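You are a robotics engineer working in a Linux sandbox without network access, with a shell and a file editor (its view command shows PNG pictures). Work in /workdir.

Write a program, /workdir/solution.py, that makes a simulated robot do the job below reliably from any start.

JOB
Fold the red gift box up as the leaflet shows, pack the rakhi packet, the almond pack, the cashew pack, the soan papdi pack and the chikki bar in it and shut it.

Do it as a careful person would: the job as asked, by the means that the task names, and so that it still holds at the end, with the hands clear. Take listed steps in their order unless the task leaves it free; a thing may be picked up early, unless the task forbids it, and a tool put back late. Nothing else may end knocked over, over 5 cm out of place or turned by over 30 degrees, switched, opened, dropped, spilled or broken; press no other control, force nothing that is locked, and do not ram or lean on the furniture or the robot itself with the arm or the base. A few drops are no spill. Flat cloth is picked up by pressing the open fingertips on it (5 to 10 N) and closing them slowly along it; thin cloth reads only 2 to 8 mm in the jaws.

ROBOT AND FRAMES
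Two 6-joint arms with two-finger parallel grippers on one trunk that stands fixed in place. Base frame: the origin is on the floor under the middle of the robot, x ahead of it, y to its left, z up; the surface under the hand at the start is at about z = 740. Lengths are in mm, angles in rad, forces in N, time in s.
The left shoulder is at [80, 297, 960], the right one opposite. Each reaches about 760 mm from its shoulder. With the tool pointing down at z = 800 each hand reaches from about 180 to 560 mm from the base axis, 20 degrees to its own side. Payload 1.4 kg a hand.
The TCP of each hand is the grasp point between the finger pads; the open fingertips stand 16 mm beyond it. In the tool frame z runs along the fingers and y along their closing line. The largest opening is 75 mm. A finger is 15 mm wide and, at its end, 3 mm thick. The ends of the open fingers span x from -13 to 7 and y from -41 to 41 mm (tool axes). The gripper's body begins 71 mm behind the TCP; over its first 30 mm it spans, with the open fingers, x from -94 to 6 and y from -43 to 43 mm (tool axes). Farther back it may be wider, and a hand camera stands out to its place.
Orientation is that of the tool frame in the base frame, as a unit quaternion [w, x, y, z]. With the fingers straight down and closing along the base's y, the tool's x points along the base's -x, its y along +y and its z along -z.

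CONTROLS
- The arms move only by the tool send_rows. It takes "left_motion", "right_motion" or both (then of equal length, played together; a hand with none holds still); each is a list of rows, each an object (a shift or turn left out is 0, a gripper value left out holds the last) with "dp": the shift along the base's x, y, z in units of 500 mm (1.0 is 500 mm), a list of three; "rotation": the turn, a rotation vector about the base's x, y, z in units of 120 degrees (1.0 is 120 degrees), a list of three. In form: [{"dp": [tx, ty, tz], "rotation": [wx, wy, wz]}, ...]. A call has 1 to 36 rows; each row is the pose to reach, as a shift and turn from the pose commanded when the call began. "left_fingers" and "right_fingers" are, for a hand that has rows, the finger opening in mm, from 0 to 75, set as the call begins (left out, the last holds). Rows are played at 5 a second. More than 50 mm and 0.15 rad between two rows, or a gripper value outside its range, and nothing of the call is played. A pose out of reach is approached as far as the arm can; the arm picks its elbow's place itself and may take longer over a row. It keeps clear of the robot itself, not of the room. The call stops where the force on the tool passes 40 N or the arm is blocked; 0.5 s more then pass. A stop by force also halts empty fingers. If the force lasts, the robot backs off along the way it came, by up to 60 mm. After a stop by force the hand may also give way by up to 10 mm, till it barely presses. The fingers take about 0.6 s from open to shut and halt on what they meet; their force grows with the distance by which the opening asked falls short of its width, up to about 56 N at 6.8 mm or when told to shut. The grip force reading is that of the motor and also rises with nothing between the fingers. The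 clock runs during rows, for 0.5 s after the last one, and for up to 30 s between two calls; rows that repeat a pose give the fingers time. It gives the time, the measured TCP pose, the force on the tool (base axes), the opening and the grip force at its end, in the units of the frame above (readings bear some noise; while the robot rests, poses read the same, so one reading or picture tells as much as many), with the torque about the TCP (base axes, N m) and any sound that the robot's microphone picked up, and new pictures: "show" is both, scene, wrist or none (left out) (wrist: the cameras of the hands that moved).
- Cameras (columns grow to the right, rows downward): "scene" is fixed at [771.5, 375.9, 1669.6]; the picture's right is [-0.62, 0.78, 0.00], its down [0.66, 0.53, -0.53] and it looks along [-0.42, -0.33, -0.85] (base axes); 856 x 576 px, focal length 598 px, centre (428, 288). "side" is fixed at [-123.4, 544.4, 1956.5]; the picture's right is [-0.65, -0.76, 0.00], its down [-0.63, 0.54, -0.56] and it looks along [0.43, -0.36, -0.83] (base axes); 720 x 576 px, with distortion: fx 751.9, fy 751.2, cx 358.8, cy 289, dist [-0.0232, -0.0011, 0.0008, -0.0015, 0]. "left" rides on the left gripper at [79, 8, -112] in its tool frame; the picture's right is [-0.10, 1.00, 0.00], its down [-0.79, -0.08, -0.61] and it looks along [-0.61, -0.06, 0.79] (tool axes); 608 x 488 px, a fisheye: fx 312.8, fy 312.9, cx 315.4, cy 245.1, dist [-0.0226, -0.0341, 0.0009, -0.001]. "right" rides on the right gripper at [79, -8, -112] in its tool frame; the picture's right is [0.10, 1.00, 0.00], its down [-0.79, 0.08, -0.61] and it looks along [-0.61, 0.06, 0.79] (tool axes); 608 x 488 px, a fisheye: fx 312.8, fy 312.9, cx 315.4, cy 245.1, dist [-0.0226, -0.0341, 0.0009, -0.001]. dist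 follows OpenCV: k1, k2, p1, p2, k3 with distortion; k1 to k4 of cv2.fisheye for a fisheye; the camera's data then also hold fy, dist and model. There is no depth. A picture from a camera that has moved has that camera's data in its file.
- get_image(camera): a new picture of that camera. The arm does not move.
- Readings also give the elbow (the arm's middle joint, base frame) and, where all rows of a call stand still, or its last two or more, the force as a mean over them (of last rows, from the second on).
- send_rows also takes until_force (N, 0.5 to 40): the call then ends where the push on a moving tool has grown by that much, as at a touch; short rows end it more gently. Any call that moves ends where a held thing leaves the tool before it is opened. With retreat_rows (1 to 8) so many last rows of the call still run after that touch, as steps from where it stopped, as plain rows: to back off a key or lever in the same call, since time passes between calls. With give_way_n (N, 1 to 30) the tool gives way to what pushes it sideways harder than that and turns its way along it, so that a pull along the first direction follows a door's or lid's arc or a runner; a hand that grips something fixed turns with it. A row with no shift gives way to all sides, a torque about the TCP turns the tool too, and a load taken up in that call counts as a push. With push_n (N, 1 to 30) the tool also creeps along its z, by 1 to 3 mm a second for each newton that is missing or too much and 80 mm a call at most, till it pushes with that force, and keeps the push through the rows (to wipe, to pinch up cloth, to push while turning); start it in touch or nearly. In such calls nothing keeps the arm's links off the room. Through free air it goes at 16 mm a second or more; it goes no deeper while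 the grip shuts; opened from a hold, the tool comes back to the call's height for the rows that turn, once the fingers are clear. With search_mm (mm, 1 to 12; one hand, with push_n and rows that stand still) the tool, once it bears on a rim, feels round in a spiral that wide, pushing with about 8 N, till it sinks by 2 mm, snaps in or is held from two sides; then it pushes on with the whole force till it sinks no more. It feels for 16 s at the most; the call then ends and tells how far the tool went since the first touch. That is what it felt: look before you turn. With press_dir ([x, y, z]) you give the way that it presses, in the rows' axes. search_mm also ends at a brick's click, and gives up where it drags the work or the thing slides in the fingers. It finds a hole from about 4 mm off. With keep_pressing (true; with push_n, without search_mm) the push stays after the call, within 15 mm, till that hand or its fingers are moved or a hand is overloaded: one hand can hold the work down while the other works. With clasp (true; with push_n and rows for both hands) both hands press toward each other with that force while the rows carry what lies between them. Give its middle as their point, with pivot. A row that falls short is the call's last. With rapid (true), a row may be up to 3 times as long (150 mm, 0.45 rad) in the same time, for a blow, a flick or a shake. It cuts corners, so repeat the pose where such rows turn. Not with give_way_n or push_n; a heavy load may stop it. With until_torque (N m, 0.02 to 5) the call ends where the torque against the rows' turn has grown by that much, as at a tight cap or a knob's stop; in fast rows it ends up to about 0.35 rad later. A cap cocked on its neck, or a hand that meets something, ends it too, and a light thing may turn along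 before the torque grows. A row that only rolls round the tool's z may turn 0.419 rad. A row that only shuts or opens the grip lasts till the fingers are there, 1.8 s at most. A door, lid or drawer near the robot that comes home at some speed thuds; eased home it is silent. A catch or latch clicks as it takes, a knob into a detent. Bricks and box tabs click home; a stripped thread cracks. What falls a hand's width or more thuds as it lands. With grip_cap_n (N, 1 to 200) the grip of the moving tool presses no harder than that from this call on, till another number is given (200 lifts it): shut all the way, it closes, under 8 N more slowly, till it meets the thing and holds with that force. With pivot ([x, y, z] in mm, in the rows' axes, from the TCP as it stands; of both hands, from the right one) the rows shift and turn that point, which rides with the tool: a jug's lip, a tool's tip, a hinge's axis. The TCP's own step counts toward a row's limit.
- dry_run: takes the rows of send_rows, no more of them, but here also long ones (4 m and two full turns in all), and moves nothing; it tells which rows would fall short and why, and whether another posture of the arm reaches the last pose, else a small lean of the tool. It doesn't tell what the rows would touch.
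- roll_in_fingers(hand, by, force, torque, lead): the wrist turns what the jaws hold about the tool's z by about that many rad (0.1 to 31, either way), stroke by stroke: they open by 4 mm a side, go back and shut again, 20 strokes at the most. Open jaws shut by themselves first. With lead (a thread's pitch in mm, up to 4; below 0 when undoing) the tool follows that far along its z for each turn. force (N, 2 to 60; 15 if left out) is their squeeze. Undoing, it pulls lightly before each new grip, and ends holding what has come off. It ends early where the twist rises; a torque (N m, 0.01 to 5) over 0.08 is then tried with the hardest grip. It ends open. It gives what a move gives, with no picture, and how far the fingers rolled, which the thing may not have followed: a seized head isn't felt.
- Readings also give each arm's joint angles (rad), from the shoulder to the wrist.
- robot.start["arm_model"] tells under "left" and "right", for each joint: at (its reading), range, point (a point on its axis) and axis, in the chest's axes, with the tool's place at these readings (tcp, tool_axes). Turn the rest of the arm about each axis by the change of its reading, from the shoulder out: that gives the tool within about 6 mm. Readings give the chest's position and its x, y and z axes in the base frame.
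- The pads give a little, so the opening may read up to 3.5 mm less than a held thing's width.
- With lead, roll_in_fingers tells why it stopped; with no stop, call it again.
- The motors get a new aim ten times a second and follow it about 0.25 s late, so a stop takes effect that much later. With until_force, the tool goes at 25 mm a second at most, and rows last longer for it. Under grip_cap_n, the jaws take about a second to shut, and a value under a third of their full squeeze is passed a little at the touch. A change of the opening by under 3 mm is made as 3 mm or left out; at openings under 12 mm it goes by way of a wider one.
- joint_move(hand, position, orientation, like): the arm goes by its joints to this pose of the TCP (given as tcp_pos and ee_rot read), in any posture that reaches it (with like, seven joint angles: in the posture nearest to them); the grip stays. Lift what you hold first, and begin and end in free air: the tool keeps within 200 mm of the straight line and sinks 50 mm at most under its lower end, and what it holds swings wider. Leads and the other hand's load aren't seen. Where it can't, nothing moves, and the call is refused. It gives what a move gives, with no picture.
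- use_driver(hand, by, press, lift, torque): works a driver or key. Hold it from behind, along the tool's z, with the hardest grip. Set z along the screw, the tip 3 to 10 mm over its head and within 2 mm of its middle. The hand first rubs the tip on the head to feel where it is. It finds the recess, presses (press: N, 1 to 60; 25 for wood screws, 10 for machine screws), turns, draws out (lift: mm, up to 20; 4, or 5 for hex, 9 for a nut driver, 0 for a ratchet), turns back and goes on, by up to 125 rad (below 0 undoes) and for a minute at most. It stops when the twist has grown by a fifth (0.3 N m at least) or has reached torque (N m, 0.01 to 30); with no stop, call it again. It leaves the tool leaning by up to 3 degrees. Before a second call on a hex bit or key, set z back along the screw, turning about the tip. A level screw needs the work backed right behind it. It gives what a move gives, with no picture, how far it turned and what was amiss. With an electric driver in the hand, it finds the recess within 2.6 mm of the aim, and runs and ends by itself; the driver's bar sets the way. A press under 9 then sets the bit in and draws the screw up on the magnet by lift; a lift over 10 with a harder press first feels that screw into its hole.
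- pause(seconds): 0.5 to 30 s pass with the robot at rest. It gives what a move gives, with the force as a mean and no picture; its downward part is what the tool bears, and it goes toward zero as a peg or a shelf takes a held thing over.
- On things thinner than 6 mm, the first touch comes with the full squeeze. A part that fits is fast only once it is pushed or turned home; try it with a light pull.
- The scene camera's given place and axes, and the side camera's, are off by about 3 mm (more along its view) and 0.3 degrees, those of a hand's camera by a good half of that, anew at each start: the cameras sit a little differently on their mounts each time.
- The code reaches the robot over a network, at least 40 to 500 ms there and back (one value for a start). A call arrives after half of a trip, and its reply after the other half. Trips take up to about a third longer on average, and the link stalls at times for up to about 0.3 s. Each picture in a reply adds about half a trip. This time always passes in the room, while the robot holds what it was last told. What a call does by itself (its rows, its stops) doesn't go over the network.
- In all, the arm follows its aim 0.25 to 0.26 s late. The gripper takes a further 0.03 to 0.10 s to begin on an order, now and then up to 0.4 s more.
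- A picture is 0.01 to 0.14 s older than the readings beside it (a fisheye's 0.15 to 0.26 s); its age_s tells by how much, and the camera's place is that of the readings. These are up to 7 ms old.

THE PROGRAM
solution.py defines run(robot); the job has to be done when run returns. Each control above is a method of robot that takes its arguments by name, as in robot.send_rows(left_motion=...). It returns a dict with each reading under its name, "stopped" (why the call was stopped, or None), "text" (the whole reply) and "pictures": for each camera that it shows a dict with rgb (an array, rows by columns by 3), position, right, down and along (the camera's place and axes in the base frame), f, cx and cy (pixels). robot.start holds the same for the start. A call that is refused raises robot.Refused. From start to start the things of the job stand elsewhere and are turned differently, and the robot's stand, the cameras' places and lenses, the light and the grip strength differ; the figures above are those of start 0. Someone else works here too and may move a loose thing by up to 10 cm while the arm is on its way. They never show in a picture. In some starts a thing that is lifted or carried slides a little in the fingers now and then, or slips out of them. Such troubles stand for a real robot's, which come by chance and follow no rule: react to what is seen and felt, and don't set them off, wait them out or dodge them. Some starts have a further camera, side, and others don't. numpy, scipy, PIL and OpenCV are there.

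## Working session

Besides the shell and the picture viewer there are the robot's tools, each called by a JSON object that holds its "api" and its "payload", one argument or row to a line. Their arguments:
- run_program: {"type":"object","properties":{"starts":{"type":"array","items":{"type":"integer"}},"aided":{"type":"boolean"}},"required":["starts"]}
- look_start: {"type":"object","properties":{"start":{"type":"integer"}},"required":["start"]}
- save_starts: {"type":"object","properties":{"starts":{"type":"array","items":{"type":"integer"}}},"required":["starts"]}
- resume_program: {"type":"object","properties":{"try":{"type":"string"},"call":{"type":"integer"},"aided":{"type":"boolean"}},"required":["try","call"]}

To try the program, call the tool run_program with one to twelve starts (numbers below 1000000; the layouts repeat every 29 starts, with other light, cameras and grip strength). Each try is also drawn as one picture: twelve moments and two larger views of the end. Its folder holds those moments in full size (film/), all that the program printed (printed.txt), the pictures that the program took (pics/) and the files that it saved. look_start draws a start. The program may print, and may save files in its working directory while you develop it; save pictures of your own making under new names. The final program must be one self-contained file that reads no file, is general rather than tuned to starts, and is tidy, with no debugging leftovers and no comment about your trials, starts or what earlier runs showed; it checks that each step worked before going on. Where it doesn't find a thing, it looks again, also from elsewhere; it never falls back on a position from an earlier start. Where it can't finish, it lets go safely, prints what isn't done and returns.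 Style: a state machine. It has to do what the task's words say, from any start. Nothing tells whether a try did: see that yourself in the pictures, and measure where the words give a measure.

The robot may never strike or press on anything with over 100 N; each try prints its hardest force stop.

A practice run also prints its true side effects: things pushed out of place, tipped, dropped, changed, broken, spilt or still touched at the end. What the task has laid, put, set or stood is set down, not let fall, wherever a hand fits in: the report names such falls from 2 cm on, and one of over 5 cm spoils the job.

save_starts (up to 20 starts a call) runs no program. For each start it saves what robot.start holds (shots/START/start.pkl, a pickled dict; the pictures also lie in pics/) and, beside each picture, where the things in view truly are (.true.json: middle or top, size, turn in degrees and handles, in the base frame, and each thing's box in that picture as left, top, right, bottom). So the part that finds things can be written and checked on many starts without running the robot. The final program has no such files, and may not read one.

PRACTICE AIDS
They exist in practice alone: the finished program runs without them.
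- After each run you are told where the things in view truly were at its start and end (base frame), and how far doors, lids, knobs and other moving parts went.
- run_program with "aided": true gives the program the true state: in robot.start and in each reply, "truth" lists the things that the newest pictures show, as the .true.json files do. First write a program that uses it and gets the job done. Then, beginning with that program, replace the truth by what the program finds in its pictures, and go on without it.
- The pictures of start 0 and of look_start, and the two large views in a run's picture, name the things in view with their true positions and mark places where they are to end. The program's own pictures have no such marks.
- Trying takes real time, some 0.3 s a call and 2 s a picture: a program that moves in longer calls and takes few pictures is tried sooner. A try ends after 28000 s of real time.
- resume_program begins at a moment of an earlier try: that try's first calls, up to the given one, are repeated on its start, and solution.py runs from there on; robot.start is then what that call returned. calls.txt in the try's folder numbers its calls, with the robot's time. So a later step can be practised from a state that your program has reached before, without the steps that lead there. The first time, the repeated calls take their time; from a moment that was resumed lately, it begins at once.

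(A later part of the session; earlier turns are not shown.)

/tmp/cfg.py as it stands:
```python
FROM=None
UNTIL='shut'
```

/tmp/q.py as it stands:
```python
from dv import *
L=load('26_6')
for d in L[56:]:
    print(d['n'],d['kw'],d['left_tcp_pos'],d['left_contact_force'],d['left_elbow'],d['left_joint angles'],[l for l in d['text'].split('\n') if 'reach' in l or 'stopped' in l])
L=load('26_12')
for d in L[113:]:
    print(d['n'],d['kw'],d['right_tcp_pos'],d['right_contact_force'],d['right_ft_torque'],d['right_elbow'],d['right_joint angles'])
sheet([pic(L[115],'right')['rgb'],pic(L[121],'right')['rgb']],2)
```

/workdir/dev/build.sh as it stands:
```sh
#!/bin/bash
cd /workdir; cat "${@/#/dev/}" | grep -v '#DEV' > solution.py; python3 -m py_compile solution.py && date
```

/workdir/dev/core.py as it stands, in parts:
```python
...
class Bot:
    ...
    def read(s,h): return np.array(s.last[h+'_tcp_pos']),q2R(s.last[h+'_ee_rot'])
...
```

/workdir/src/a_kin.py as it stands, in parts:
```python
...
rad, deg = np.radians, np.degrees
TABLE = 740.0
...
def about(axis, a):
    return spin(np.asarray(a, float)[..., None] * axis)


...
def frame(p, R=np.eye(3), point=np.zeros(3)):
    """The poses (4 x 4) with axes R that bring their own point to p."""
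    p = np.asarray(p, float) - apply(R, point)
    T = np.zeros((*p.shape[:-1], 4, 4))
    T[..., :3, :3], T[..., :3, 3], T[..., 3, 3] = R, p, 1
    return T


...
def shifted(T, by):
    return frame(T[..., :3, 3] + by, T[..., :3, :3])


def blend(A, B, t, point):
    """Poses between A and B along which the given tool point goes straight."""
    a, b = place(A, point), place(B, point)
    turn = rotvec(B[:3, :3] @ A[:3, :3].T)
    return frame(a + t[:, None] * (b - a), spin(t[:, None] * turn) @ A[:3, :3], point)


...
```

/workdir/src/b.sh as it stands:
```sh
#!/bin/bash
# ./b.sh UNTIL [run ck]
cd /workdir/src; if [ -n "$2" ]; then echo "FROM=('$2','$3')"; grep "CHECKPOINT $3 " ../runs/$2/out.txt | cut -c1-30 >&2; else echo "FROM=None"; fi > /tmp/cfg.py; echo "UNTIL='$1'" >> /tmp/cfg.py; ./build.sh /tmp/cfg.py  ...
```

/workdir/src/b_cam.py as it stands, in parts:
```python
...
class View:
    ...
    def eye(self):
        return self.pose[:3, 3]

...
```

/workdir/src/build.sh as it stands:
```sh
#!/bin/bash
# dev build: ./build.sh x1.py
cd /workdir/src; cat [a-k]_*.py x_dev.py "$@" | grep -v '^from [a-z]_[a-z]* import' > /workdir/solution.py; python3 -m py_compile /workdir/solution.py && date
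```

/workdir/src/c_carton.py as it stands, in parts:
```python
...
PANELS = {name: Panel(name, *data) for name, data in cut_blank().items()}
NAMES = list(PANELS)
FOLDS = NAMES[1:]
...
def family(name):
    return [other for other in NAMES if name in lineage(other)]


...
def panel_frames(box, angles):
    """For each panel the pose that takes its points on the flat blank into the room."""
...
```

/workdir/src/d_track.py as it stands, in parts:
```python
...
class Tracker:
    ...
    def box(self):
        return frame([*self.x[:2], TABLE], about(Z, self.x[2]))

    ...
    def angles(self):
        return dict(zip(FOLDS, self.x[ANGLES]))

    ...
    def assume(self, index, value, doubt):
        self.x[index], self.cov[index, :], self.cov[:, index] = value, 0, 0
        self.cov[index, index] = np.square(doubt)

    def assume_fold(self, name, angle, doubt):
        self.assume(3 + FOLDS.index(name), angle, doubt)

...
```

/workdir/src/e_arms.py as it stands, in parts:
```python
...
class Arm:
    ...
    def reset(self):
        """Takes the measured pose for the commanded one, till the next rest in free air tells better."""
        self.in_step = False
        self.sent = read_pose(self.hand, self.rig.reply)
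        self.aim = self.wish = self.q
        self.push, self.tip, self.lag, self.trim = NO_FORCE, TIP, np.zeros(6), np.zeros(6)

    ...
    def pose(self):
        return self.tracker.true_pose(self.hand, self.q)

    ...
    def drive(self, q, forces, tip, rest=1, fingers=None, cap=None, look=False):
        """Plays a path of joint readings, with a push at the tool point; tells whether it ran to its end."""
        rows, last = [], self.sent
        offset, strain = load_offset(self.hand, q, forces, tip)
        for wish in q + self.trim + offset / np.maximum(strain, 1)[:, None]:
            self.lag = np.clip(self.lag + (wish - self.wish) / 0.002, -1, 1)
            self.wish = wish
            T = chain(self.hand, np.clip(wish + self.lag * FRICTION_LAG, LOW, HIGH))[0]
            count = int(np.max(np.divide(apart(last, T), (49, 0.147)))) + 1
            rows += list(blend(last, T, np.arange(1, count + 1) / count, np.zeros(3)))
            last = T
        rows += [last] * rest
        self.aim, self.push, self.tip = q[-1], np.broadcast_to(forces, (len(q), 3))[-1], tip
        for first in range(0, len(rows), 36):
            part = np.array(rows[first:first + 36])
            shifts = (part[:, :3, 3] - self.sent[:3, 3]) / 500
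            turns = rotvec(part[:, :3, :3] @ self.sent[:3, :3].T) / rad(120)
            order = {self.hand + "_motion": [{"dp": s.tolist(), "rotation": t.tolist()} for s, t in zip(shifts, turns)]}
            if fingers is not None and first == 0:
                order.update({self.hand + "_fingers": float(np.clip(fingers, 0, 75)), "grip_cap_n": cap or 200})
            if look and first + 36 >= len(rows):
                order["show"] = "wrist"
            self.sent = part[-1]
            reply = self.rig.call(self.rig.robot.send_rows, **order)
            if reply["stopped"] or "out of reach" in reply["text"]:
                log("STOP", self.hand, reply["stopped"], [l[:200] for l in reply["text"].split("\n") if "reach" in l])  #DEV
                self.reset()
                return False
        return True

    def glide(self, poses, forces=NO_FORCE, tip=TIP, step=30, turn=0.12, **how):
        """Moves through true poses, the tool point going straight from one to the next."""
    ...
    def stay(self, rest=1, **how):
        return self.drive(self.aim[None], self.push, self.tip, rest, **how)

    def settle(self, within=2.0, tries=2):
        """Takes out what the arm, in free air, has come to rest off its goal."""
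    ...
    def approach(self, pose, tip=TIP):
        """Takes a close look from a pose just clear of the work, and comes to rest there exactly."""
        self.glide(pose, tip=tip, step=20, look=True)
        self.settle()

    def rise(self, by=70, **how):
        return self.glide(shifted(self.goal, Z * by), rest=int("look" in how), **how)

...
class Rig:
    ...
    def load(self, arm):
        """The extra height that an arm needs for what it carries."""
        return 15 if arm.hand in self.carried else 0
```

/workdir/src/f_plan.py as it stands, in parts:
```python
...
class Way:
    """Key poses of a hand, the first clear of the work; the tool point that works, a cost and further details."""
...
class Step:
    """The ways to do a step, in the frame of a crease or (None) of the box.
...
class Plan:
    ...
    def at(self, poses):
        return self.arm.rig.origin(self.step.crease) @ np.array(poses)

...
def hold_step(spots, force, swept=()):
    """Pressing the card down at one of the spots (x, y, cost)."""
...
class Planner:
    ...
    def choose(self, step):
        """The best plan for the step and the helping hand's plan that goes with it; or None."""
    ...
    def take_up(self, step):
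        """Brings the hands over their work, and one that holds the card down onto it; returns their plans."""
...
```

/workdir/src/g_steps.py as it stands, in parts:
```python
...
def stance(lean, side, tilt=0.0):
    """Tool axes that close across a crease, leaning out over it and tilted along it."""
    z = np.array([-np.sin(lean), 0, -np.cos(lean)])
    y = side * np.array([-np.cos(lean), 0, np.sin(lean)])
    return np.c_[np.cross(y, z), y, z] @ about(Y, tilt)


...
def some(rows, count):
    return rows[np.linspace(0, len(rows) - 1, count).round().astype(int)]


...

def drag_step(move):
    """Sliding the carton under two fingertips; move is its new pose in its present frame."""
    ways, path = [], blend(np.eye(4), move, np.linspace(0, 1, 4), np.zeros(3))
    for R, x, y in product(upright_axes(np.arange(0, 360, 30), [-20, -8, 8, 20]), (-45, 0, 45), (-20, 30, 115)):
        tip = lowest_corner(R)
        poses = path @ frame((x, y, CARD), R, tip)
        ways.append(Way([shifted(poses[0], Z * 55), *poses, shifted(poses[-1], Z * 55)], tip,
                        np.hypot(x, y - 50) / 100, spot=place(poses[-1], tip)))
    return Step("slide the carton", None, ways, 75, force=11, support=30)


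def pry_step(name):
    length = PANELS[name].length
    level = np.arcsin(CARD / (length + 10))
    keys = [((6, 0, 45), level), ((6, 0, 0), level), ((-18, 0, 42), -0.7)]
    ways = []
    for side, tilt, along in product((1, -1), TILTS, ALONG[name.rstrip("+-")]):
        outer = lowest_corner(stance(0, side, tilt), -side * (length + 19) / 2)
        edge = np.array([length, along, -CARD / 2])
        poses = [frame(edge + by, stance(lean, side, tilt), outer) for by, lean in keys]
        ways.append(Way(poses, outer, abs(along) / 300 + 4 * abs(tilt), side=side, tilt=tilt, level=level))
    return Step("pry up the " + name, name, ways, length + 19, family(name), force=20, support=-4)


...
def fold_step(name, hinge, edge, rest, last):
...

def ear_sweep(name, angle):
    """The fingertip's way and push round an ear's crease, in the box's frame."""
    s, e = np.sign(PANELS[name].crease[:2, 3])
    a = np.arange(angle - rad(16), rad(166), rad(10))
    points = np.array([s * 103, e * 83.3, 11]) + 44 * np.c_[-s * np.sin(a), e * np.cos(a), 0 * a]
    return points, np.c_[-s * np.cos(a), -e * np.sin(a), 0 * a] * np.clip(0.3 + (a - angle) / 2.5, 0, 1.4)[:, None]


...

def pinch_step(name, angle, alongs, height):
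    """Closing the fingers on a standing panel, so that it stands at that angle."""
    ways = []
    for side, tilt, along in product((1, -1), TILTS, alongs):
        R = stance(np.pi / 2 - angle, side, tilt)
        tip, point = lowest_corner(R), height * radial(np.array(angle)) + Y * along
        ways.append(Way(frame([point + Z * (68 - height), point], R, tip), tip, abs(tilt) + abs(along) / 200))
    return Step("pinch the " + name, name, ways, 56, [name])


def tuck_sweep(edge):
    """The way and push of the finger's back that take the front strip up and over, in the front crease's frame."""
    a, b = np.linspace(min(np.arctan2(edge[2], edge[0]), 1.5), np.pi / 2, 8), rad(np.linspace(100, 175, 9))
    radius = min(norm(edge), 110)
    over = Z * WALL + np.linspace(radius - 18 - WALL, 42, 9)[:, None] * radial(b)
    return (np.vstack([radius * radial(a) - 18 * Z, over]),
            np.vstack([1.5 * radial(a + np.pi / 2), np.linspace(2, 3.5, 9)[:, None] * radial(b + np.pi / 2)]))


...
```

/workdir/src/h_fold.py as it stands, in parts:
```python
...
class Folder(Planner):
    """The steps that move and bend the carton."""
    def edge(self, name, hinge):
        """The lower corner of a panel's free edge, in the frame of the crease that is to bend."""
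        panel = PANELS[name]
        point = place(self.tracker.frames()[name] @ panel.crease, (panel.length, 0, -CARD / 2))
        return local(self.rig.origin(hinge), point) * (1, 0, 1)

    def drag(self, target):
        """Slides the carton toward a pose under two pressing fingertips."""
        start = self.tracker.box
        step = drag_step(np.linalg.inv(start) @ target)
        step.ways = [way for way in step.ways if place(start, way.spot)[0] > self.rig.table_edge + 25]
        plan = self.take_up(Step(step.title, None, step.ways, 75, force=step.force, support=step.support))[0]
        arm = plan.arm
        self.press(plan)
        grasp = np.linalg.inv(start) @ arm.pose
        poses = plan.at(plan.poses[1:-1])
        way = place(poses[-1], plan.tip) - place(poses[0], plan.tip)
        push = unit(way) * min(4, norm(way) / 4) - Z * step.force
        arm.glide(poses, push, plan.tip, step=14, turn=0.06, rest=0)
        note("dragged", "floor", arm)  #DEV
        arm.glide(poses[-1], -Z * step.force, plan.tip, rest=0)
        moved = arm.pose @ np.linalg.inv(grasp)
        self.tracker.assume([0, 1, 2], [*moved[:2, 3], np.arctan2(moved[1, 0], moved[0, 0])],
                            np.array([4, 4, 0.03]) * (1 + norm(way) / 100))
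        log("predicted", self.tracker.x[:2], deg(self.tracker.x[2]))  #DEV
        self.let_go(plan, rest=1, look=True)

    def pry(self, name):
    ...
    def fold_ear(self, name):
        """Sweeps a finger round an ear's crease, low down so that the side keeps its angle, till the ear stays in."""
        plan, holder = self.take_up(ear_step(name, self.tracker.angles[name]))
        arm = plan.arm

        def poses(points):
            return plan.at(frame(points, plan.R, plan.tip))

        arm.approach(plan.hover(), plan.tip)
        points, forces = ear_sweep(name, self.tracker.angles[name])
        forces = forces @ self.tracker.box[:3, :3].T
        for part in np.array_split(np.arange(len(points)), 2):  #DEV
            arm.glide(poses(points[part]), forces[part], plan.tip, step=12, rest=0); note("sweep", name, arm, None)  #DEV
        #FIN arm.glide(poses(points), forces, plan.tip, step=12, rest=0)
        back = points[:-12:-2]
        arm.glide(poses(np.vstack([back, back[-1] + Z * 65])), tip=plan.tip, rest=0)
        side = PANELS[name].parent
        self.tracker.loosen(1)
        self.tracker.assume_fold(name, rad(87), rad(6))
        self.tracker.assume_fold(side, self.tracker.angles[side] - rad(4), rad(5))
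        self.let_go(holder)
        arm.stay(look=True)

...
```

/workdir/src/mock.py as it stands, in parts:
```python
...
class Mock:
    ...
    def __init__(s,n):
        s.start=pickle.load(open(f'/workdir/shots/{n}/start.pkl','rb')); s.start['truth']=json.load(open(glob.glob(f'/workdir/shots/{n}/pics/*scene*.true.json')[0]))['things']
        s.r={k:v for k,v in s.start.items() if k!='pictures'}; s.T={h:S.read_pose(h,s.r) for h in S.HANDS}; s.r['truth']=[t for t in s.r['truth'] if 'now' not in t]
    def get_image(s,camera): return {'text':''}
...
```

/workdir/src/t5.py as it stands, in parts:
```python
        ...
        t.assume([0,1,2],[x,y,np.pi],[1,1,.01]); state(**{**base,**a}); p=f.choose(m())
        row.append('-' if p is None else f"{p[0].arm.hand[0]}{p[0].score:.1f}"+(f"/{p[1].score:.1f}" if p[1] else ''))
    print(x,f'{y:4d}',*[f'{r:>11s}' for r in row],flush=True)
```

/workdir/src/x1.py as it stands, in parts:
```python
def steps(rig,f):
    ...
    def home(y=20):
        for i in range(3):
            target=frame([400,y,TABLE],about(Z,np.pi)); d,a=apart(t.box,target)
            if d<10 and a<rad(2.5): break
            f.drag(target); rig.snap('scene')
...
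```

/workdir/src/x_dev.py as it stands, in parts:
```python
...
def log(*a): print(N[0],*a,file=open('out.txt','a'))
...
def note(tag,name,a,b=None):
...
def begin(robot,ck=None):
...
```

View /workdir/runs/026_start12/film.png

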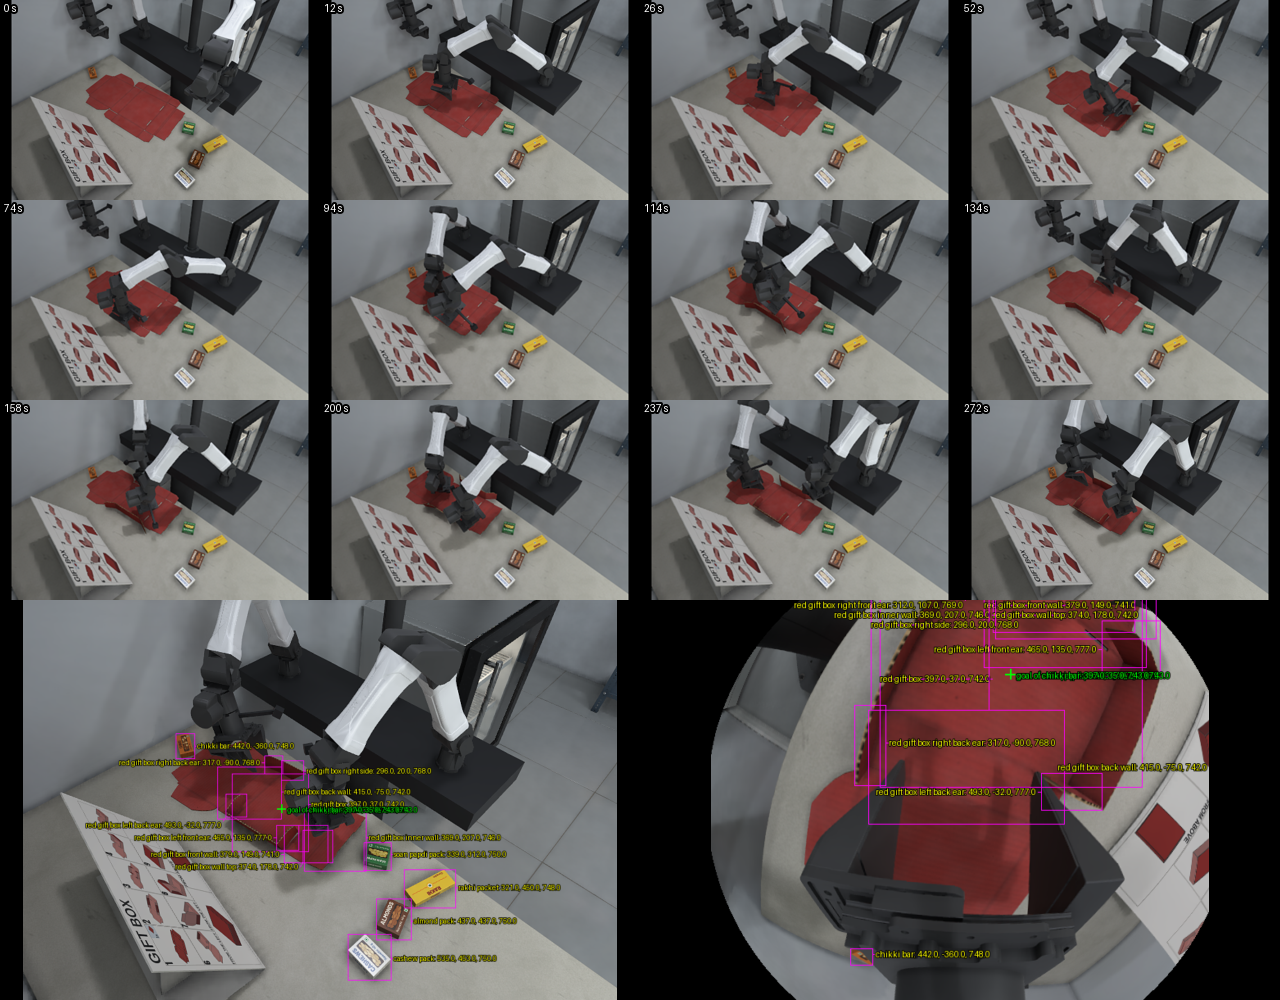

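```bash
cd /workdir/src; PYTHONPATH=$PYTHONPATH:. python3 /tmp/q.py
```

```text
57 {} [275.1, 66.1, 759.9] [3.2, -1.4, 13.6] [148.1, 181.0, 1191.0] [0.937, 0.508, 0.0, 2.152, 0.344, 1.599, -0.752] []
58 {'left_fingers': 60.19999999999999, 'grip_cap_n': 200} [273.4, 66.7, 759.5] [0.3, 0.6, 12.7] [147.1, 180.2, 1191.0] [0.941, 0.506, 0.0, 2.157, 0.344, 1.6, -0.747] []
59 {} [268.3, 67.5, 756.6] [2.6, -2.9, 21.8] [147.0, 179.0, 1189.9] [0.946, 0.51, 0.0, 2.166, 0.34, 1.588, -0.742] ["left hand out of reach, approached as far as the arm can: row 6 (row 6: the arm would meet the robot's body; short by 9.0 mm and 0.035 rad)"]
60 {'left_fingers': 49.19999999999999, 'grip_cap_n': 13} [268.3, 67.5, 756.6] [2.1, -3.0, 22.0] [147.1, 178.9, 1190.9] [0.946, 0.51, 0.0, 2.166, 0.34, 1.588, -0.742] []
61 {} [267.5, 67.3, 756.4] [1.1, -1.5, 22.1] [147.1, 178.9, 1190.0] [0.948, 0.51, 0.0, 2.166, 0.342, 1.588, -0.742] ["left hand out of reach, approached as far as the arm can: row 1 (row 1: the arm would meet the robot's body; short by 14.0 mm and 0.052 rad)"]
62 {'left_fingers': 67.0, 'grip_cap_n': 200} [266.6, 68.8, 756.4] [-0.8, -1.1, 23.7] [147.1, 178.9, 1190.0] [0.946, 0.511, 0.0, 2.164, 0.349, 1.587, -0.74] []
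63 {'show': 'wrist'} [266.4, 68.7, 756.9] [1.8, -2.5, 18.7] [146.9, 179.0, 1191.0] [0.946, 0.51, 0.0, 2.164, 0.353, 1.587, -0.74] ["left hand out of reach, approached as far as the arm can: row 1 (row 1: the arm would meet the robot's body; short by 23.0 mm and 0.017 rad)"]
64 {'left_fingers': 72.19999999999999, 'grip_cap_n': 200} [261.8, 78.3, 761.9] [0.0, 1.0, 1.9] [145.1, 183.0, 1192.9] [0.944, 0.492, 0.0, 2.169, 0.401, 1.592, -0.747] ['stopped in row 2 (left hand): the arm was blocked (hand on something outside); the commanded pose is now the measured one']
114 {'right_fingers': 75.0, 'grip_cap_n': 200} [311.5, -82.4, 842.4] [0.3, -1.2, -0.2] [0.0, 0.01, 0.02] [133.0, -265.9, 1216.9] [0.433, 0.232, 0.0, 2.264, 0.45, 1.265, 1.585]
115 {} [311.4, -82.4, 842.5] [1.3, -0.1, -0.5] [-0.02, 0.01, -0.01] [133.0, -265.9, 1216.9] [0.433, 0.232, 0.0, 2.264, 0.45, 1.265, 1.585]
116 {'show': 'wrist'} [311.4, -82.3, 842.5] [1.0, -0.5, 0.3] [-0.02, -0.01, 0.0] [133.0, -265.9, 1216.9] [0.433, 0.232, 0.0, 2.264, 0.45, 1.265, 1.585]
117 {} [308.0, -82.8, 844.1] [-0.2, -1.0, -0.5] [0.03, -0.05, 0.03] [130.1, -267.1, 1218.0] [0.442, 0.22, 0.0, 2.265, 0.464, 1.276, 1.574]
118 {} [319.2, -82.2, 802.2] [-8.2, -9.4, 17.6] [-0.35, 0.7, 0.26] [208.9, -241.9, 1183.8] [0.374, 0.56, 0.0, 2.018, 0.649, 1.147, 1.491]
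119 {} [281.0, -55.6, 784.2] [-5.5, -11.7, 15.3] [-0.53, 0.26, 0.12] [190.0, -215.1, 1187.0] [0.581, 0.539, 0.0, 2.058, 0.634, 1.323, 1.676]
120 {} [379.6, -64.0, 850.8] [2.5, 1.5, -1.0] [-0.01, 0.11, 0.02] [184.0, -247.9, 1197.9] [0.398, 0.449, 0.0, 1.913, 0.602, 1.253, 1.524]
121 {} [380.7, -64.2, 850.5] [1.3, 1.1, -0.9] [0.03, 0.05, 0.02] [184.0, -247.9, 1197.9] [0.398, 0.449, 0.0, 1.913, 0.599, 1.255, 1.524]
122 {'show': 'wrist'} [380.7, -64.3, 850.5] [1.6, 0.7, -0.6] [0.03, 0.06, -0.04] [184.0, -247.9, 1197.9] [0.398, 0.449, 0.0, 1.913, 0.599, 1.255, 1.524]
```

View /tmp/a.png

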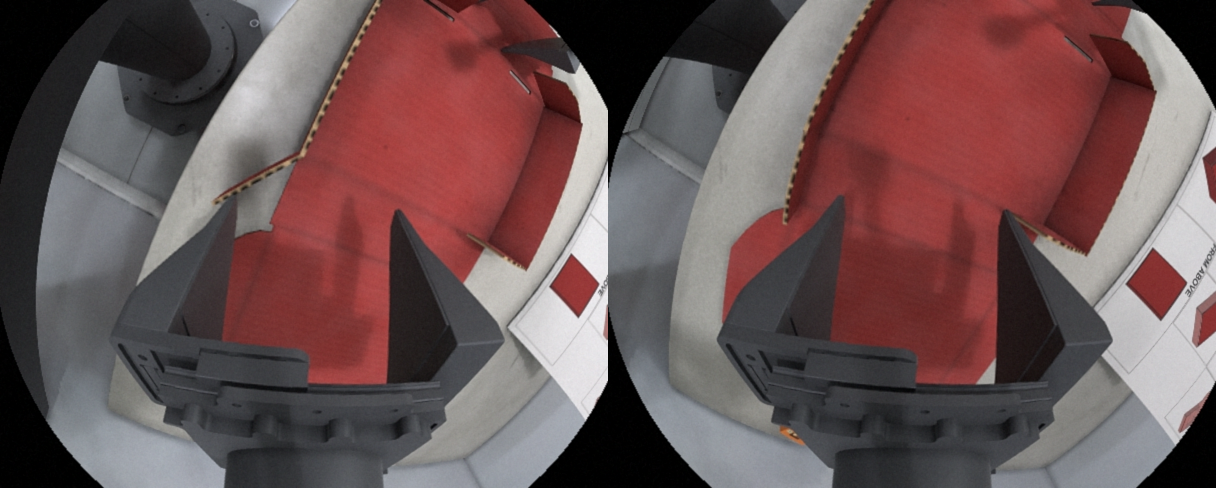

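```bash
cd /workdir/src; python3 - <<'E'
s=open('g_steps.py').read()
a=s.index('def drag_step'); b=s.index('def pry_step')
s=s[:a]+s[b:]
a=s.index('def ear_sweep'); b=s.index('def pinch_step')
s=s[:a]+'''def ear_sweep(name, angle, headings, lean, tilt):
    """The tool's poses, its working point and its push round an ear's crease, in the box's frame."""
    s, e = np.sign(PANELS[name].crease[:2, 3])
    a = np.linspace(angle - rad(17), rad(160), int((rad(177) - angle) / rad(10)) + 2)
    points = np.array([s * 103, e * 83.3, 11]) + 44 * np.c_[-s * np.sin(a), e * np.cos(a), 0 * a]
    turns = (s < 0) * np.pi + s * e * np.linspace(min(angle, 0) + headings[0], headings[1], len(a))
    tip = np.array([6, -s * e * 37.5, 16])
    pushes = np.c_[-s * np.cos(a), -e * np.sin(a), 0 * a] * np.clip(0.3 + (a - angle) / 2.5, 0, 1.4)[:, None]
    return frame(points, about(Z, turns) @ stance(lean, s * e, tilt), tip), tip, pushes


def ear_step(name, angle):
    ways = []
    for first, last, tilt, lean in product(rad([-25, -8]), rad([0, 20, 40]), rad([0, 14, 28]), rad([10, 1])):
        poses, tip, _ = ear_sweep(name, angle, (first, last), lean, tilt)
        keys = [shifted(poses[0], Z * 62), *some(poses, 6), shifted(poses[max(len(poses) - 10, 0)], Z * 62)]
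        ways.append(Way(keys, tip, abs(last - 0.45) + abs(tilt - 0.2) + (lean < 0.1) / 2, style=((first, last), lean, tilt)))
    spots = [(x, y, 0) for x in (-40, 0, 40) for y in ((40, 115, 170) if "fore" in name else (-40, -110))]
    return Step("fold the ear " + name, None, ways, 75, [name] + family(PANELS[name].parent), hold_step(spots, 16))


'''+s[b:]
a=s.index('def tuck_sweep')
s=s[:a]+'''def drag_step(angles, move):
    """Sliding the carton by a standing side; move is its new pose in its present frame."""
    ways, path = [], blend(np.eye(4), move, np.linspace(0, 1, 4), np.zeros(3))
    for name in [name for name in ("side+", "side-") if angles[name] > rad(55)]:
        crease = panel_frames(np.eye(4), angles)["floor"] @ PANELS[name].crease
        for way in pinch_step(name, max(angles[name], rad(84)), (-30, 0, 30), 12).ways:
            hover, pinch = crease @ way.poses
            ways.append(Way([hover, *(path @ pinch), path[-1] @ hover], way.tip, way.cost, name=name))
    return Step("slide the carton", None, ways, 56, NAMES)


'''+s[a:]
open('g_steps.py','w').write(s)
s=open('h_fold.py').read()
a=s.index('    def drag'); b=s.index('    def pry')
s=s[:a]+'''    def drag(self, target):
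        """Pinches a standing side and slides the carton to a pose."""
        start = self.tracker.box
        plan = self.take_up(drag_step(self.tracker.angles, np.linalg.inv(start) @ target))[0]
        arm, poses = plan.arm, plan.at(plan.poses)
        arm.approach(poses[0], plan.tip)
        arm.glide(plan.at(plan.poses[1]), tip=plan.tip, step=15, rest=0)
        arm.stay(4, fingers=0, cap=20)
        note("pinch", plan.name, arm, plan.tip)  #DEV
        grasp = np.linalg.inv(self.tracker.box) @ arm.pose
        arm.glide(poses[2:-1], tip=plan.tip, step=16, turn=0.07)
        arm.settle()
        note("dragged", "floor", arm)  #DEV
        arm.stay(2, fingers=30)
        moved = arm.pose @ np.linalg.inv(grasp)
        self.tracker.assume([0, 1, 2], [*moved[:2, 3], np.arctan2(moved[1, 0], moved[0, 0])], [6, 6, 0.07])
        self.tracker.assume_fold(plan.name, self.tracker.angles[plan.name], rad(6))
        log("predicted", self.tracker.x[:2], deg(self.tracker.x[2]))  #DEV
        arm.rise(75, look=True)

'''+s[b:]
a=s.index('''        arm = plan.arm

        def poses(points):
            return plan.at(frame(points, plan.R, plan.tip))'''); b=s.index('        side = PANELS[name].parent')
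s=s[:a]+'''        arm = plan.arm
        arm.approach(plan.hover(), plan.tip)
        poses, tip, forces = ear_sweep(name, self.tracker.angles[name], *plan.style)
        poses, forces = plan.at(poses), forces @ self.tracker.box[:3, :3].T
        arm.glide(poses[0], tip=tip, step=15, rest=0)
        note("down", name, arm, None)  #DEV
        for part in np.array_split(np.arange(len(poses)), 2):  #DEV
            arm.glide(poses[part], forces[part], tip, step=14, turn=0.14, rest=0); note("sweep", name, arm, None)  #DEV
        #FIN arm.glide(poses, forces, tip, step=14, turn=0.14, rest=0)
        back = poses[:-12:-2]
        arm.glide([*back, shifted(back[-1], Z * 65)], tip=tip, rest=0)
'''+s[b:]
open('h_fold.py','w').write(s)
s=open('e_arms.py').read()
s=s.replace('''            if reply["stopped"] or "out of reach" in reply["text"]:
                log("STOP", self.hand, reply["stopped"], [l[:200] for l in reply["text"].split("\\n") if "reach" in l])  #DEV
                self.reset()
                return False
''','''            if "out of reach" in reply["text"]:
                log("REACH", [l[:200] for l in reply["text"].split("\\n") if "reach" in l])  #DEV
                self.in_step = False
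            if reply["stopped"]:
                log("STOP", self.hand, reply["stopped"])  #DEV
                self.reset()
                return False
''')
open('e_arms.py','w').write(s)
E
cat > t7.py <<'E'
from mock import *
import os
globals().update({k:v for k,v in vars(S).items() if not k.startswith('__')})
os.chdir('/tmp/m')
for n in range(29):
    rig=S.begin(Mock(n)); f=Folder(rig); t=rig.tracker; rig.packs={}; x0=t.x[:3].copy()
    def state(**a):
        for n in FOLDS: t.assume_fold(n,rad(a.get(n,0)),0.01)
    def sc(step):
        p=f.choose(step); return '-' if p is None else f"{p[0].arm.hand[0]}{p[0].score:.1f}"+(f"/{p[1].score:.1f}" if p[1] else '')
    row=[]
    for s in('side+','side-'):
        state(); row.append(sc(pry_step(s))); state(**{s:12}); row.append(sc(fold_step(s,s,f.edge(s,s),rad(12),rad(163)))); state(**{s:86})
        row.append(sc(drag_step(t.angles,np.linalg.inv(t.box)@frame([400,np.clip(x0[1],0,80) if n!=20 else -60,TABLE],about(Z,np.pi*(n!=20))))))
    print(f'{n:2d} {x0[0]:4.0f} {x0[1]:4.0f} {deg(x0[2])%360:4.0f}',*[f'{r:>10s}' for r in row],flush=True)
E
./b.sh shut; python3 t7.py
```

```text
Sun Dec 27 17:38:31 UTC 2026
 0  366  102  195       l0.7   r0.3/1.4       l1.9       l1.1   l1.5/0.9       l1.5
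 1  479    3  179          -   r1.3/0.6       l1.7          -          -          -
 2  480  141  149      l-0.9  l1.5/-0.2       l1.9          -  r-0.5/0.9          -
 3  471   50  192      l-1.5   r1.3/0.8       l1.9      l-1.4   l0.3/0.9       l0.6
 4  511  120  194          -   r1.3/0.8       l1.9          -          -          -
 5  414   67  195       l0.1   r1.3/1.2       l1.9       l0.1   l1.3/1.0       l1.3
 6  407   64  173       l1.2   l1.4/1.0       l1.9       l0.2   l0.6/0.9       l1.3
 7  448  114  195      l-0.3   r1.3/1.0       l1.9      l-0.1   l0.8/0.8       l1.3
 8  331  -85  201      r-1.2   r0.2/1.2          -       r0.9   l1.3/1.4       l1.0
 9  505  153  185          -   r1.3/0.7       l1.9          -          -          -
10  481    2  169          -   l1.2/0.8       l1.7          -          -          -
11  498    4  142      r-0.9   l1.8/0.6       l1.7      r-1.1   r1.3/0.6       r0.8
12  408   62  190       l0.2   r1.3/1.2       l1.9      l-0.0   l1.3/1.0       l1.5
13  525   55  149          -   r1.3/0.1       l1.9          -          -          -
14  341  -27  181          -          -       r1.0       r0.9   l1.3/1.3       r1.0
15  422   10  143       r0.0   l1.6/0.9       l1.7       r0.4   r1.3/0.8       r0.7
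16  359   44  175          -  l-0.2/1.2       l1.7       l0.5   r1.3/1.3       l1.3
17  429  186  200       l1.5   r1.3/1.2       l1.9       l0.8   l1.3/0.6       l1.4
18  460  -52  191      r-0.9   r1.4/0.7       l1.7          -          -          -
19  517   60  160          -   r1.3/0.5       l1.9          -          -          -
20  446 -209   20          -          -          -       r0.6          -       r1.8
21  347  -49  173          -          -       r1.3       r0.9   r1.3/1.2       l1.0
22  379  105  195       l0.4   r0.9/1.2       l1.8       l0.9   l1.3/1.0       l1.4
23  495   79  180          -   r1.3/0.8       l1.9          -          -          -
24  432   73  158      l-0.5   l1.6/0.7       l1.9      r-1.4   r1.0/1.2          -
25  495  -93  166          -   l1.3/0.9       r1.7          -  r-0.4/0.6       r0.6
26  345    6  191          -  r-0.7/1.3       r0.9       l0.9   l1.3/1.3       r1.0
27  434   97  187       l0.1   r1.3/1.0       l1.9       l0.1   l1.1/0.8       l1.3
28  363  148  176          -  l-0.1/0.8       l1.9       l1.0  r-0.2/1.4       l1.4
```

```bash
cd /workdir/src; sed -i 's/for i in range(3):$/for i in range(2):/' x1.py; ./b.sh shut 026_start12 fore+
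```

```text
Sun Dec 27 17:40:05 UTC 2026112 CHECKPOINT fore+ top=2 inn
```

{"api": "resume_program", "payload": {
  "try": "026_start12",
  "call": 112,
  "aided": true
}}

```text
start 12: the program ran to its end; ended at 251 s after 0 calls; force stops 1, the hardest at 40 N; side effects: none; picture: runs/027_start12/film.png
truly, at the start (base frame, mm): red gift box middle [408.0, 62.0, 742.0], turned -170.0 degrees; rakhi packet middle [321.0, 450.0, 748.0], turned -17.0 degrees; red gift box inside top [408.0, 61.0, 743.0], turned -170.0 degrees; almond pack middle [437.0, 437.0, 750.0], turned -163.0 degrees; cashew pack middle [535.0, 453.0, 750.0], turned -93.0 degrees; soan papdi pack middle [339.0, 312.0, 750.0], turned -61.0 degrees; chikki bar middle [442.0, -360.0, 748.0], turned -114.0 degrees; red gift box inner wall middle [377.0, 232.0, 742.0], turned to 0.0 degrees (shut 90.0, open 0.0); red gift box right lid wing middle [333.0, -180.0, 742.0], turned to 0.0 degrees (shut 90.0, open 0.0); red gift box lid flap middle [466.0, -257.0, 742.0], turned to -0.0 degrees (shut 90.0, open 0.0); red gift box wall top middle [382.0, 203.0, 742.0], turned to -0.0 degrees (shut 90.0, open 0.0); red gift box front wall middle [387.0, 174.0, 742.0], turned to -0.0 degrees (shut 90.0, open 0.0); red gift box right front ear middle [262.0, 150.0, 742.0], turned to -0.0 degrees (shut 90.0, open 0.0); red gift box lid middle [448.0, -155.0, 741.0], turned to 0.1 degrees (shut 90.0, open 0.0); red gift box left front ear middle [513.0, 196.0, 742.0], turned to -0.0 degrees (shut 90.0, open 0.0); red gift box right back ear middle [302.0, -72.0, 742.0], turned to -0.0 degrees (shut 90.0, open 0.0)
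truly, at the end (base frame, mm): red gift box middle [394.0, 34.0, 742.0], turned -172.0 degrees; rakhi packet middle [321.0, 450.0, 748.0], turned -17.0 degrees; red gift box inside top [395.0, 32.0, 744.0], turned -172.0 degrees; almond pack middle [437.0, 437.0, 750.0], turned -163.0 degrees; cashew pack middle [535.0, 453.0, 750.0], turned -93.0 degrees; soan papdi pack middle [339.0, 312.0, 750.0], turned -61.0 degrees; chikki bar middle [442.0, -360.0, 748.0], turned -114.0 degrees; red gift box right front ear middle [306.0, 105.0, 773.0], turned to 90.0 degrees (shut 90.0, open 0.0); red gift box front wall middle [378.0, 146.0, 742.0], turned to 0.9 degrees (shut 90.0, open 0.0); red gift box lid middle [427.0, -185.0, 742.0], turned to 1.4 degrees (shut 90.0, open 0.0); red gift box back wall middle [411.0, -78.0, 742.0], turned to -1.8 degrees (shut 90.0, open 0.0); red gift box wall top middle [373.0, 175.0, 742.0], turned to 2.7 degrees (shut 90.0, open 0.0); red gift box inner wall middle [369.0, 204.0, 747.0], turned to 7.2 degrees (shut 90.0, open 0.0); red gift box right back ear middle [287.0, -89.0, 766.0], turned to -38.9 degrees (shut 90.0, open 0.0); red gift box right lid wing middle [311.0, -206.0, 742.0], turned to 0.2 degrees (shut 90.0, open 0.0); red gift box left front ear middle [464.0, 131.0, 777.0], turned to 85.5 degrees (shut 90.0, open 0.0)
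truly, parts that move: red gift box inner wall turns from 90 (shut) to 0 (open) degrees: 0 at the start, -0.1 to 27.2 on the way, 7.2 at the end; red gift box right lid wing turns from 90 (shut) to 0 (open) degrees: 0 at the start, 0 to 0.2 on the way, 0.2 at the end; red gift box lid flap turns from 90 (shut) to 0 (open) degrees: -0 at the start, -0 to -0 on the way, 0 at the end; red gift box wall top turns from 90 (shut) to 0 (open) degrees: -0 at the start, -0 to 14 on the way, 2.7 at the end; red gift box front wall turns from 90 (shut) to 0 (open) degrees: -0 at the start, -0.3 to 1 on the way, 0.9 at the end; red gift box right front ear turns from 90 (shut) to 0 (open) degrees: -0 at the start, -78.8 to 172 on the way, 90 at the end; red gift box lid turns from 90 (shut) to 0 (open) degrees: 0.1 at the start, -0.1 to 3.4 on the way, 1.4 at the end; red gift box left front ear turns from 90 (shut) to 0 (open) degrees: -0 at the start, -58.8 to 161 on the way, 85.5 at the end
the hands cannot get there to fold the ear aft+
```

```bash
cd /workdir/runs; cat > /workdir/src/o.sh <<'E'
#!/bin/bash
d=$(ls -d /workdir/runs/* | grep "${1:-.}" | tail -1); echo $d; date; grep -v '   settle' $d/out.txt | cut -c1-${W:-200}
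E
chmod +x /workdir/src/o.sh; /workdir/src/o.sh
```

```text
/workdir/runs/027_start12
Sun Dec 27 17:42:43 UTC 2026
112 TROUBLE the hands cannot get there to fold the ear aft+
```

```bash
cd /workdir/src; python3 - <<'E'
s=open('g_steps.py').read()
s=s.replace('''    points = np.array([s * 103, e * 83.3, 11]) + 44 * np.c_[-s * np.sin(a), e * np.cos(a), 0 * a]
    turns = (s < 0) * np.pi + s * e * np.linspace(min(angle, 0) + headings[0], headings[1], len(a))
''','''    turns = np.linspace(*headings, len(a))
    points = 44 * np.c_[-np.sin(a), np.cos(a), 0 * a]
    face = np.array([np.cos(turns[0]), np.sin(turns[0]), 0])
    points[0] += face * max(60 * np.sin(turns[0] - angle) + 13 - points[0] @ face, 0)  # the whole finger clears the ear
    points = (points + (103, 83.3, 11)) * (s, e, 1)
    turns = (s < 0) * np.pi + s * e * turns
''')
s=s.replace("product(rad([-25, -8]), rad([0, 20, 40])","product(rad([-35, -18, 0]), rad([0, 20, 40])").replace("abs(last - 0.45) + abs(tilt - 0.2) + (lean < 0.1) / 2, style=((first, last), lean, tilt)))","abs(first - min(angle, 0)) + abs(last - 0.45) + abs(tilt - 0.2) + (lean < 0.1) / 2,\n                        style=((first, last), lean, tilt)))")
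open('g_steps.py','w').write(s)
s=open('mock.py').read()
s=s.replace("        s.r={k:v","""        if getattr(S,'FROM',None):
            run,ck=S.FROM; n_=pickle.load(open(f'/workdir/runs/{run}/ck_{ck}.pkl','rb'))[3]; f=open(f'/workdir/runs/{run}/log.pkl','rb')
            while (d:=pickle.load(f))['n']!=n_: pass
            s.start={**d,'pictures':{'scene':0}}
        s.r={k:v""")
open('mock.py','w').write(s)
E
cat > m.sh <<'E'
#!/bin/bash
cd /workdir/src; python3 mock.py ${1:-12}; grep -v -e '   settle' -e '^[0-9]*   ' -e ' see ' -e CHECKP /tmp/m/out.txt | cut -c1-220 | tail -${2:-30}
E
chmod +x m.sh; ./b.sh shut 026_start12 fore+; ./m.sh
```

```text
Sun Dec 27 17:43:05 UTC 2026
cpu 3.419593334197998
112 t=251 FOLD THE EAR AFT+  right score 0.77 at [119. 120.  29.] z [0.08, 0.49, -0.87] x [-0.2, 0.9, 0.5] | left score 1.57 at [  41. -109.   19.] z [-0.08, -0.19, -0.98] x [-0.4, -0.9, 0.2] gap 51
122 t=272 PINCH THE SIDE-  left score 1.57 at [-101.    3.   30.] z [0.05, -0.2, -0.98] x [-0.1, 1.0, -0.2] 
127 t=283 PINCH THE SIDE+  left score 1.80 at [101. -21.  29.] z [-0.02, -0.0, -1.0] x [-0.1, 1.0, 0.0] 
133 t=293 FOLD THE FRONT  left score 1.82 at [ -18. -174.   22.] z [0.03, -0.17, -0.98] x [-1.0, -0.1, 0.0] | right score 1.03 at [36. 52. 20.] z [0.18, 0.46, -0.87] x [-0.3, -0.8, -0.5] gap 18
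144 t=315 TUCK IN THE FRONT  left score 1.97 at [  -0. -206.   75.] z [0.04, -0.24, -0.97] x [-1.0, -0.1, 0.0] | right score 1.28 at [-2. 59. 20.] z [0.25, -0.05, -0.97] x [-0.9, 0.2, -0.3] gap 56
163 t=345 SLIDE THE CARTON  left score 1.90 at [101.   0.  29.] z [0.0, 0.0, -1.0] x [-0.1, 1.0, 0.0] 
170 predicted [400.  90.] 179.9999560756496
172 t=360 PRY UP THE WING-  right score 1.05 at [-117.  258.   17.] z [-0.05, 0.0, -1.0] x [-0.0, -1.0, -0.0] 
183 t=381 FOLD THE WING-  right score 1.53 at [-116.  257.   24.] z [-0.17, 0.26, -0.95] x [0.0, 1.0, 0.3] | left score 0.68 at [ 35. 162.  20.] z [-0.09, -0.49, -0.87] x [0.2, 0.9, -0.5] gap 19
195 t=409 PRY UP THE WING+  right score 1.43 at [117. 258.  17.] z [0.05, 0.0, -1.0] x [-0.0, -1.0, -0.0] 
207 t=436 FOLD THE WING+  right score 1.32 at [116. 262.  24.] z [0.15, 0.5, -0.85] x [-0.1, 0.9, 0.5] | left score 0.75 at [ -7. 165.  20.] z [0.26, -0.0, -0.97] x [-1.0, 0.0, -0.3] gap 43
219 t=466 PRY UP THE FLAP  right score 1.48 at [ 49. 323.  17.] z [0.0, 0.05, -1.0] x [-1.0, 0.0, 0.0] 
231 t=491 FOLD THE FLAP  right score 1.97 at [ -0. 321.  23.] z [0.0, 0.18, -0.98] x [-1.0, 0.0, 0.0] | left score 0.99 at [ -2. 114.  20.] z [0.24, 0.09, -0.97] x [-0.9, -0.3, -0.3] gap 26
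243 t=516 FOLD THE BACK WALL UP  right score 1.06 at [ 92. 252.  40.] z [-0.11, 0.41, -0.91] x [-0.1, -0.9, -0.4] | left score 0.58 at [-30. -43.  20.] z [-0.09, -0.49, -0.87] x [0.2, 0.9, -0.5] gap 27
255 t=540 SHUT THE LID  right score 1.90 at [ -0. 291. 105.] z [0.0, 0.64, -0.77] x [-1.0, 0.0, 0.0] | left score 1.89 at [  -0. -101.   64.] z [-0.0, -0.5, -0.87] x [-1.0, 0.0, 0.0] gap 49112 CHECKPOINT fore+ top=2 inn
```

{"api": "resume_program", "payload": {
  "try": "026_start12",
  "call": 112,
  "aided": true
}}

```text
start 12: the program ran to its end; ended at 362 s after 54 calls; force stops 0; side effects: none; picture: runs/028_start12/film.png
truly, at the start (base frame, mm): red gift box middle [408.0, 62.0, 742.0], turned -170.0 degrees; rakhi packet middle [321.0, 450.0, 748.0], turned -17.0 degrees; red gift box inside top [408.0, 61.0, 743.0], turned -170.0 degrees; almond pack middle [437.0, 437.0, 750.0], turned -163.0 degrees; cashew pack middle [535.0, 453.0, 750.0], turned -93.0 degrees; soan papdi pack middle [339.0, 312.0, 750.0], turned -61.0 degrees; chikki bar middle [442.0, -360.0, 748.0], turned -114.0 degrees; red gift box inner wall middle [377.0, 232.0, 742.0], turned to 0.0 degrees (shut 90.0, open 0.0); red gift box right lid wing middle [333.0, -180.0, 742.0], turned to 0.0 degrees (shut 90.0, open 0.0); red gift box lid flap middle [466.0, -257.0, 742.0], turned to -0.0 degrees (shut 90.0, open 0.0); red gift box wall top middle [382.0, 203.0, 742.0], turned to -0.0 degrees (shut 90.0, open 0.0); red gift box front wall middle [387.0, 174.0, 742.0], turned to -0.0 degrees (shut 90.0, open 0.0); red gift box right front ear middle [262.0, 150.0, 742.0], turned to -0.0 degrees (shut 90.0, open 0.0); red gift box lid middle [448.0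, -155.0, 741.0], turned to 0.1 degrees (shut 90.0, open 0.0); red gift box left front ear middle [513.0, 196.0, 742.0], turned to -0.0 degrees (shut 90.0, open 0.0); red gift box right back ear middle [302.0, -72.0, 742.0], turned to -0.0 degrees (shut 90.0, open 0.0)
truly, at the end (base frame, mm): red gift box middle [393.0, 34.0, 741.0], turned -172.0 degrees; rakhi packet middle [321.0, 450.0, 748.0], turned -17.0 degrees; red gift box inside top [393.0, 32.0, 743.0], turned -172.0 degrees; almond pack middle [437.0, 437.0, 750.0], turned -163.0 degrees; cashew pack middle [535.0, 453.0, 750.0], turned -93.0 degrees; soan papdi pack middle [339.0, 312.0, 750.0], turned -61.0 degrees; chikki bar middle [442.0, -360.0, 748.0], turned -114.0 degrees; red gift box inner wall middle [379.0, 131.0, 806.0], turned to 33.2 degrees (shut 90.0, open 0.0); red gift box left back ear middle [478.0, -38.0, 770.0], turned to 89.7 degrees (shut 90.0, open 0.0); red gift box right back ear middle [333.0, -61.0, 769.0], turned to 85.6 degrees (shut 90.0, open 0.0); red gift box back wall middle [409.0, -78.0, 742.0], turned to 0.1 degrees (shut 90.0, open 0.0); red gift box wall top middle [376.0, 152.0, 786.0], turned to 55.3 degrees (shut 90.0, open 0.0); red gift box front wall middle [378.0, 136.0, 762.0], turned to 50.5 degrees (shut 90.0, open 0.0); red gift box left side middle [495.0, 49.0, 768.0], turned to 86.6 degrees (shut 90.0, open 0.0); red gift box right side middle [292.0, 19.0, 768.0], turned to 88.5 degrees (shut 90.0, open 0.0); red gift box right front ear middle [309.0, 106.0, 769.0], turned to 89.3 degrees (shut 90.0, open 0.0)
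truly, parts that move: red gift box inner wall turns from 90 (shut) to 0 (open) degrees: 0 at the start, 0 to 63.5 on the way, 33.2 at the end; red gift box right lid wing turns from 90 (shut) to 0 (open) degrees: 0 at the start, 0 to 0.2 on the way, 0.2 at the end; red gift box lid flap turns from 90 (shut) to 0 (open) degrees: -0 at the start, -0 to -0 on the way, 0 at the end; red gift box wall top turns from 90 (shut) to 0 (open) degrees: -0 at the start, -0 to 97.2 on the way, 55.3 at the end; red gift box front wall turns from 90 (shut) to 0 (open) degrees: -0 at the start, -0 to 90.5 on the way, 50.5 at the end; red gift box right front ear turns from 90 (shut) to 0 (open) degrees: -0 at the start, -0 to 91.3 on the way, 89.3 at the end; red gift box lid turns from 90 (shut) to 0 (open) degrees: 0.1 at the start, 0 to 1.4 on the way, 0 at the end; red gift box left front ear turns from 90 (shut) to 0 (open) degrees: -0 at the start, -0 to 95 on the way, 89.5 at the end
dev guard inner=33.2
```

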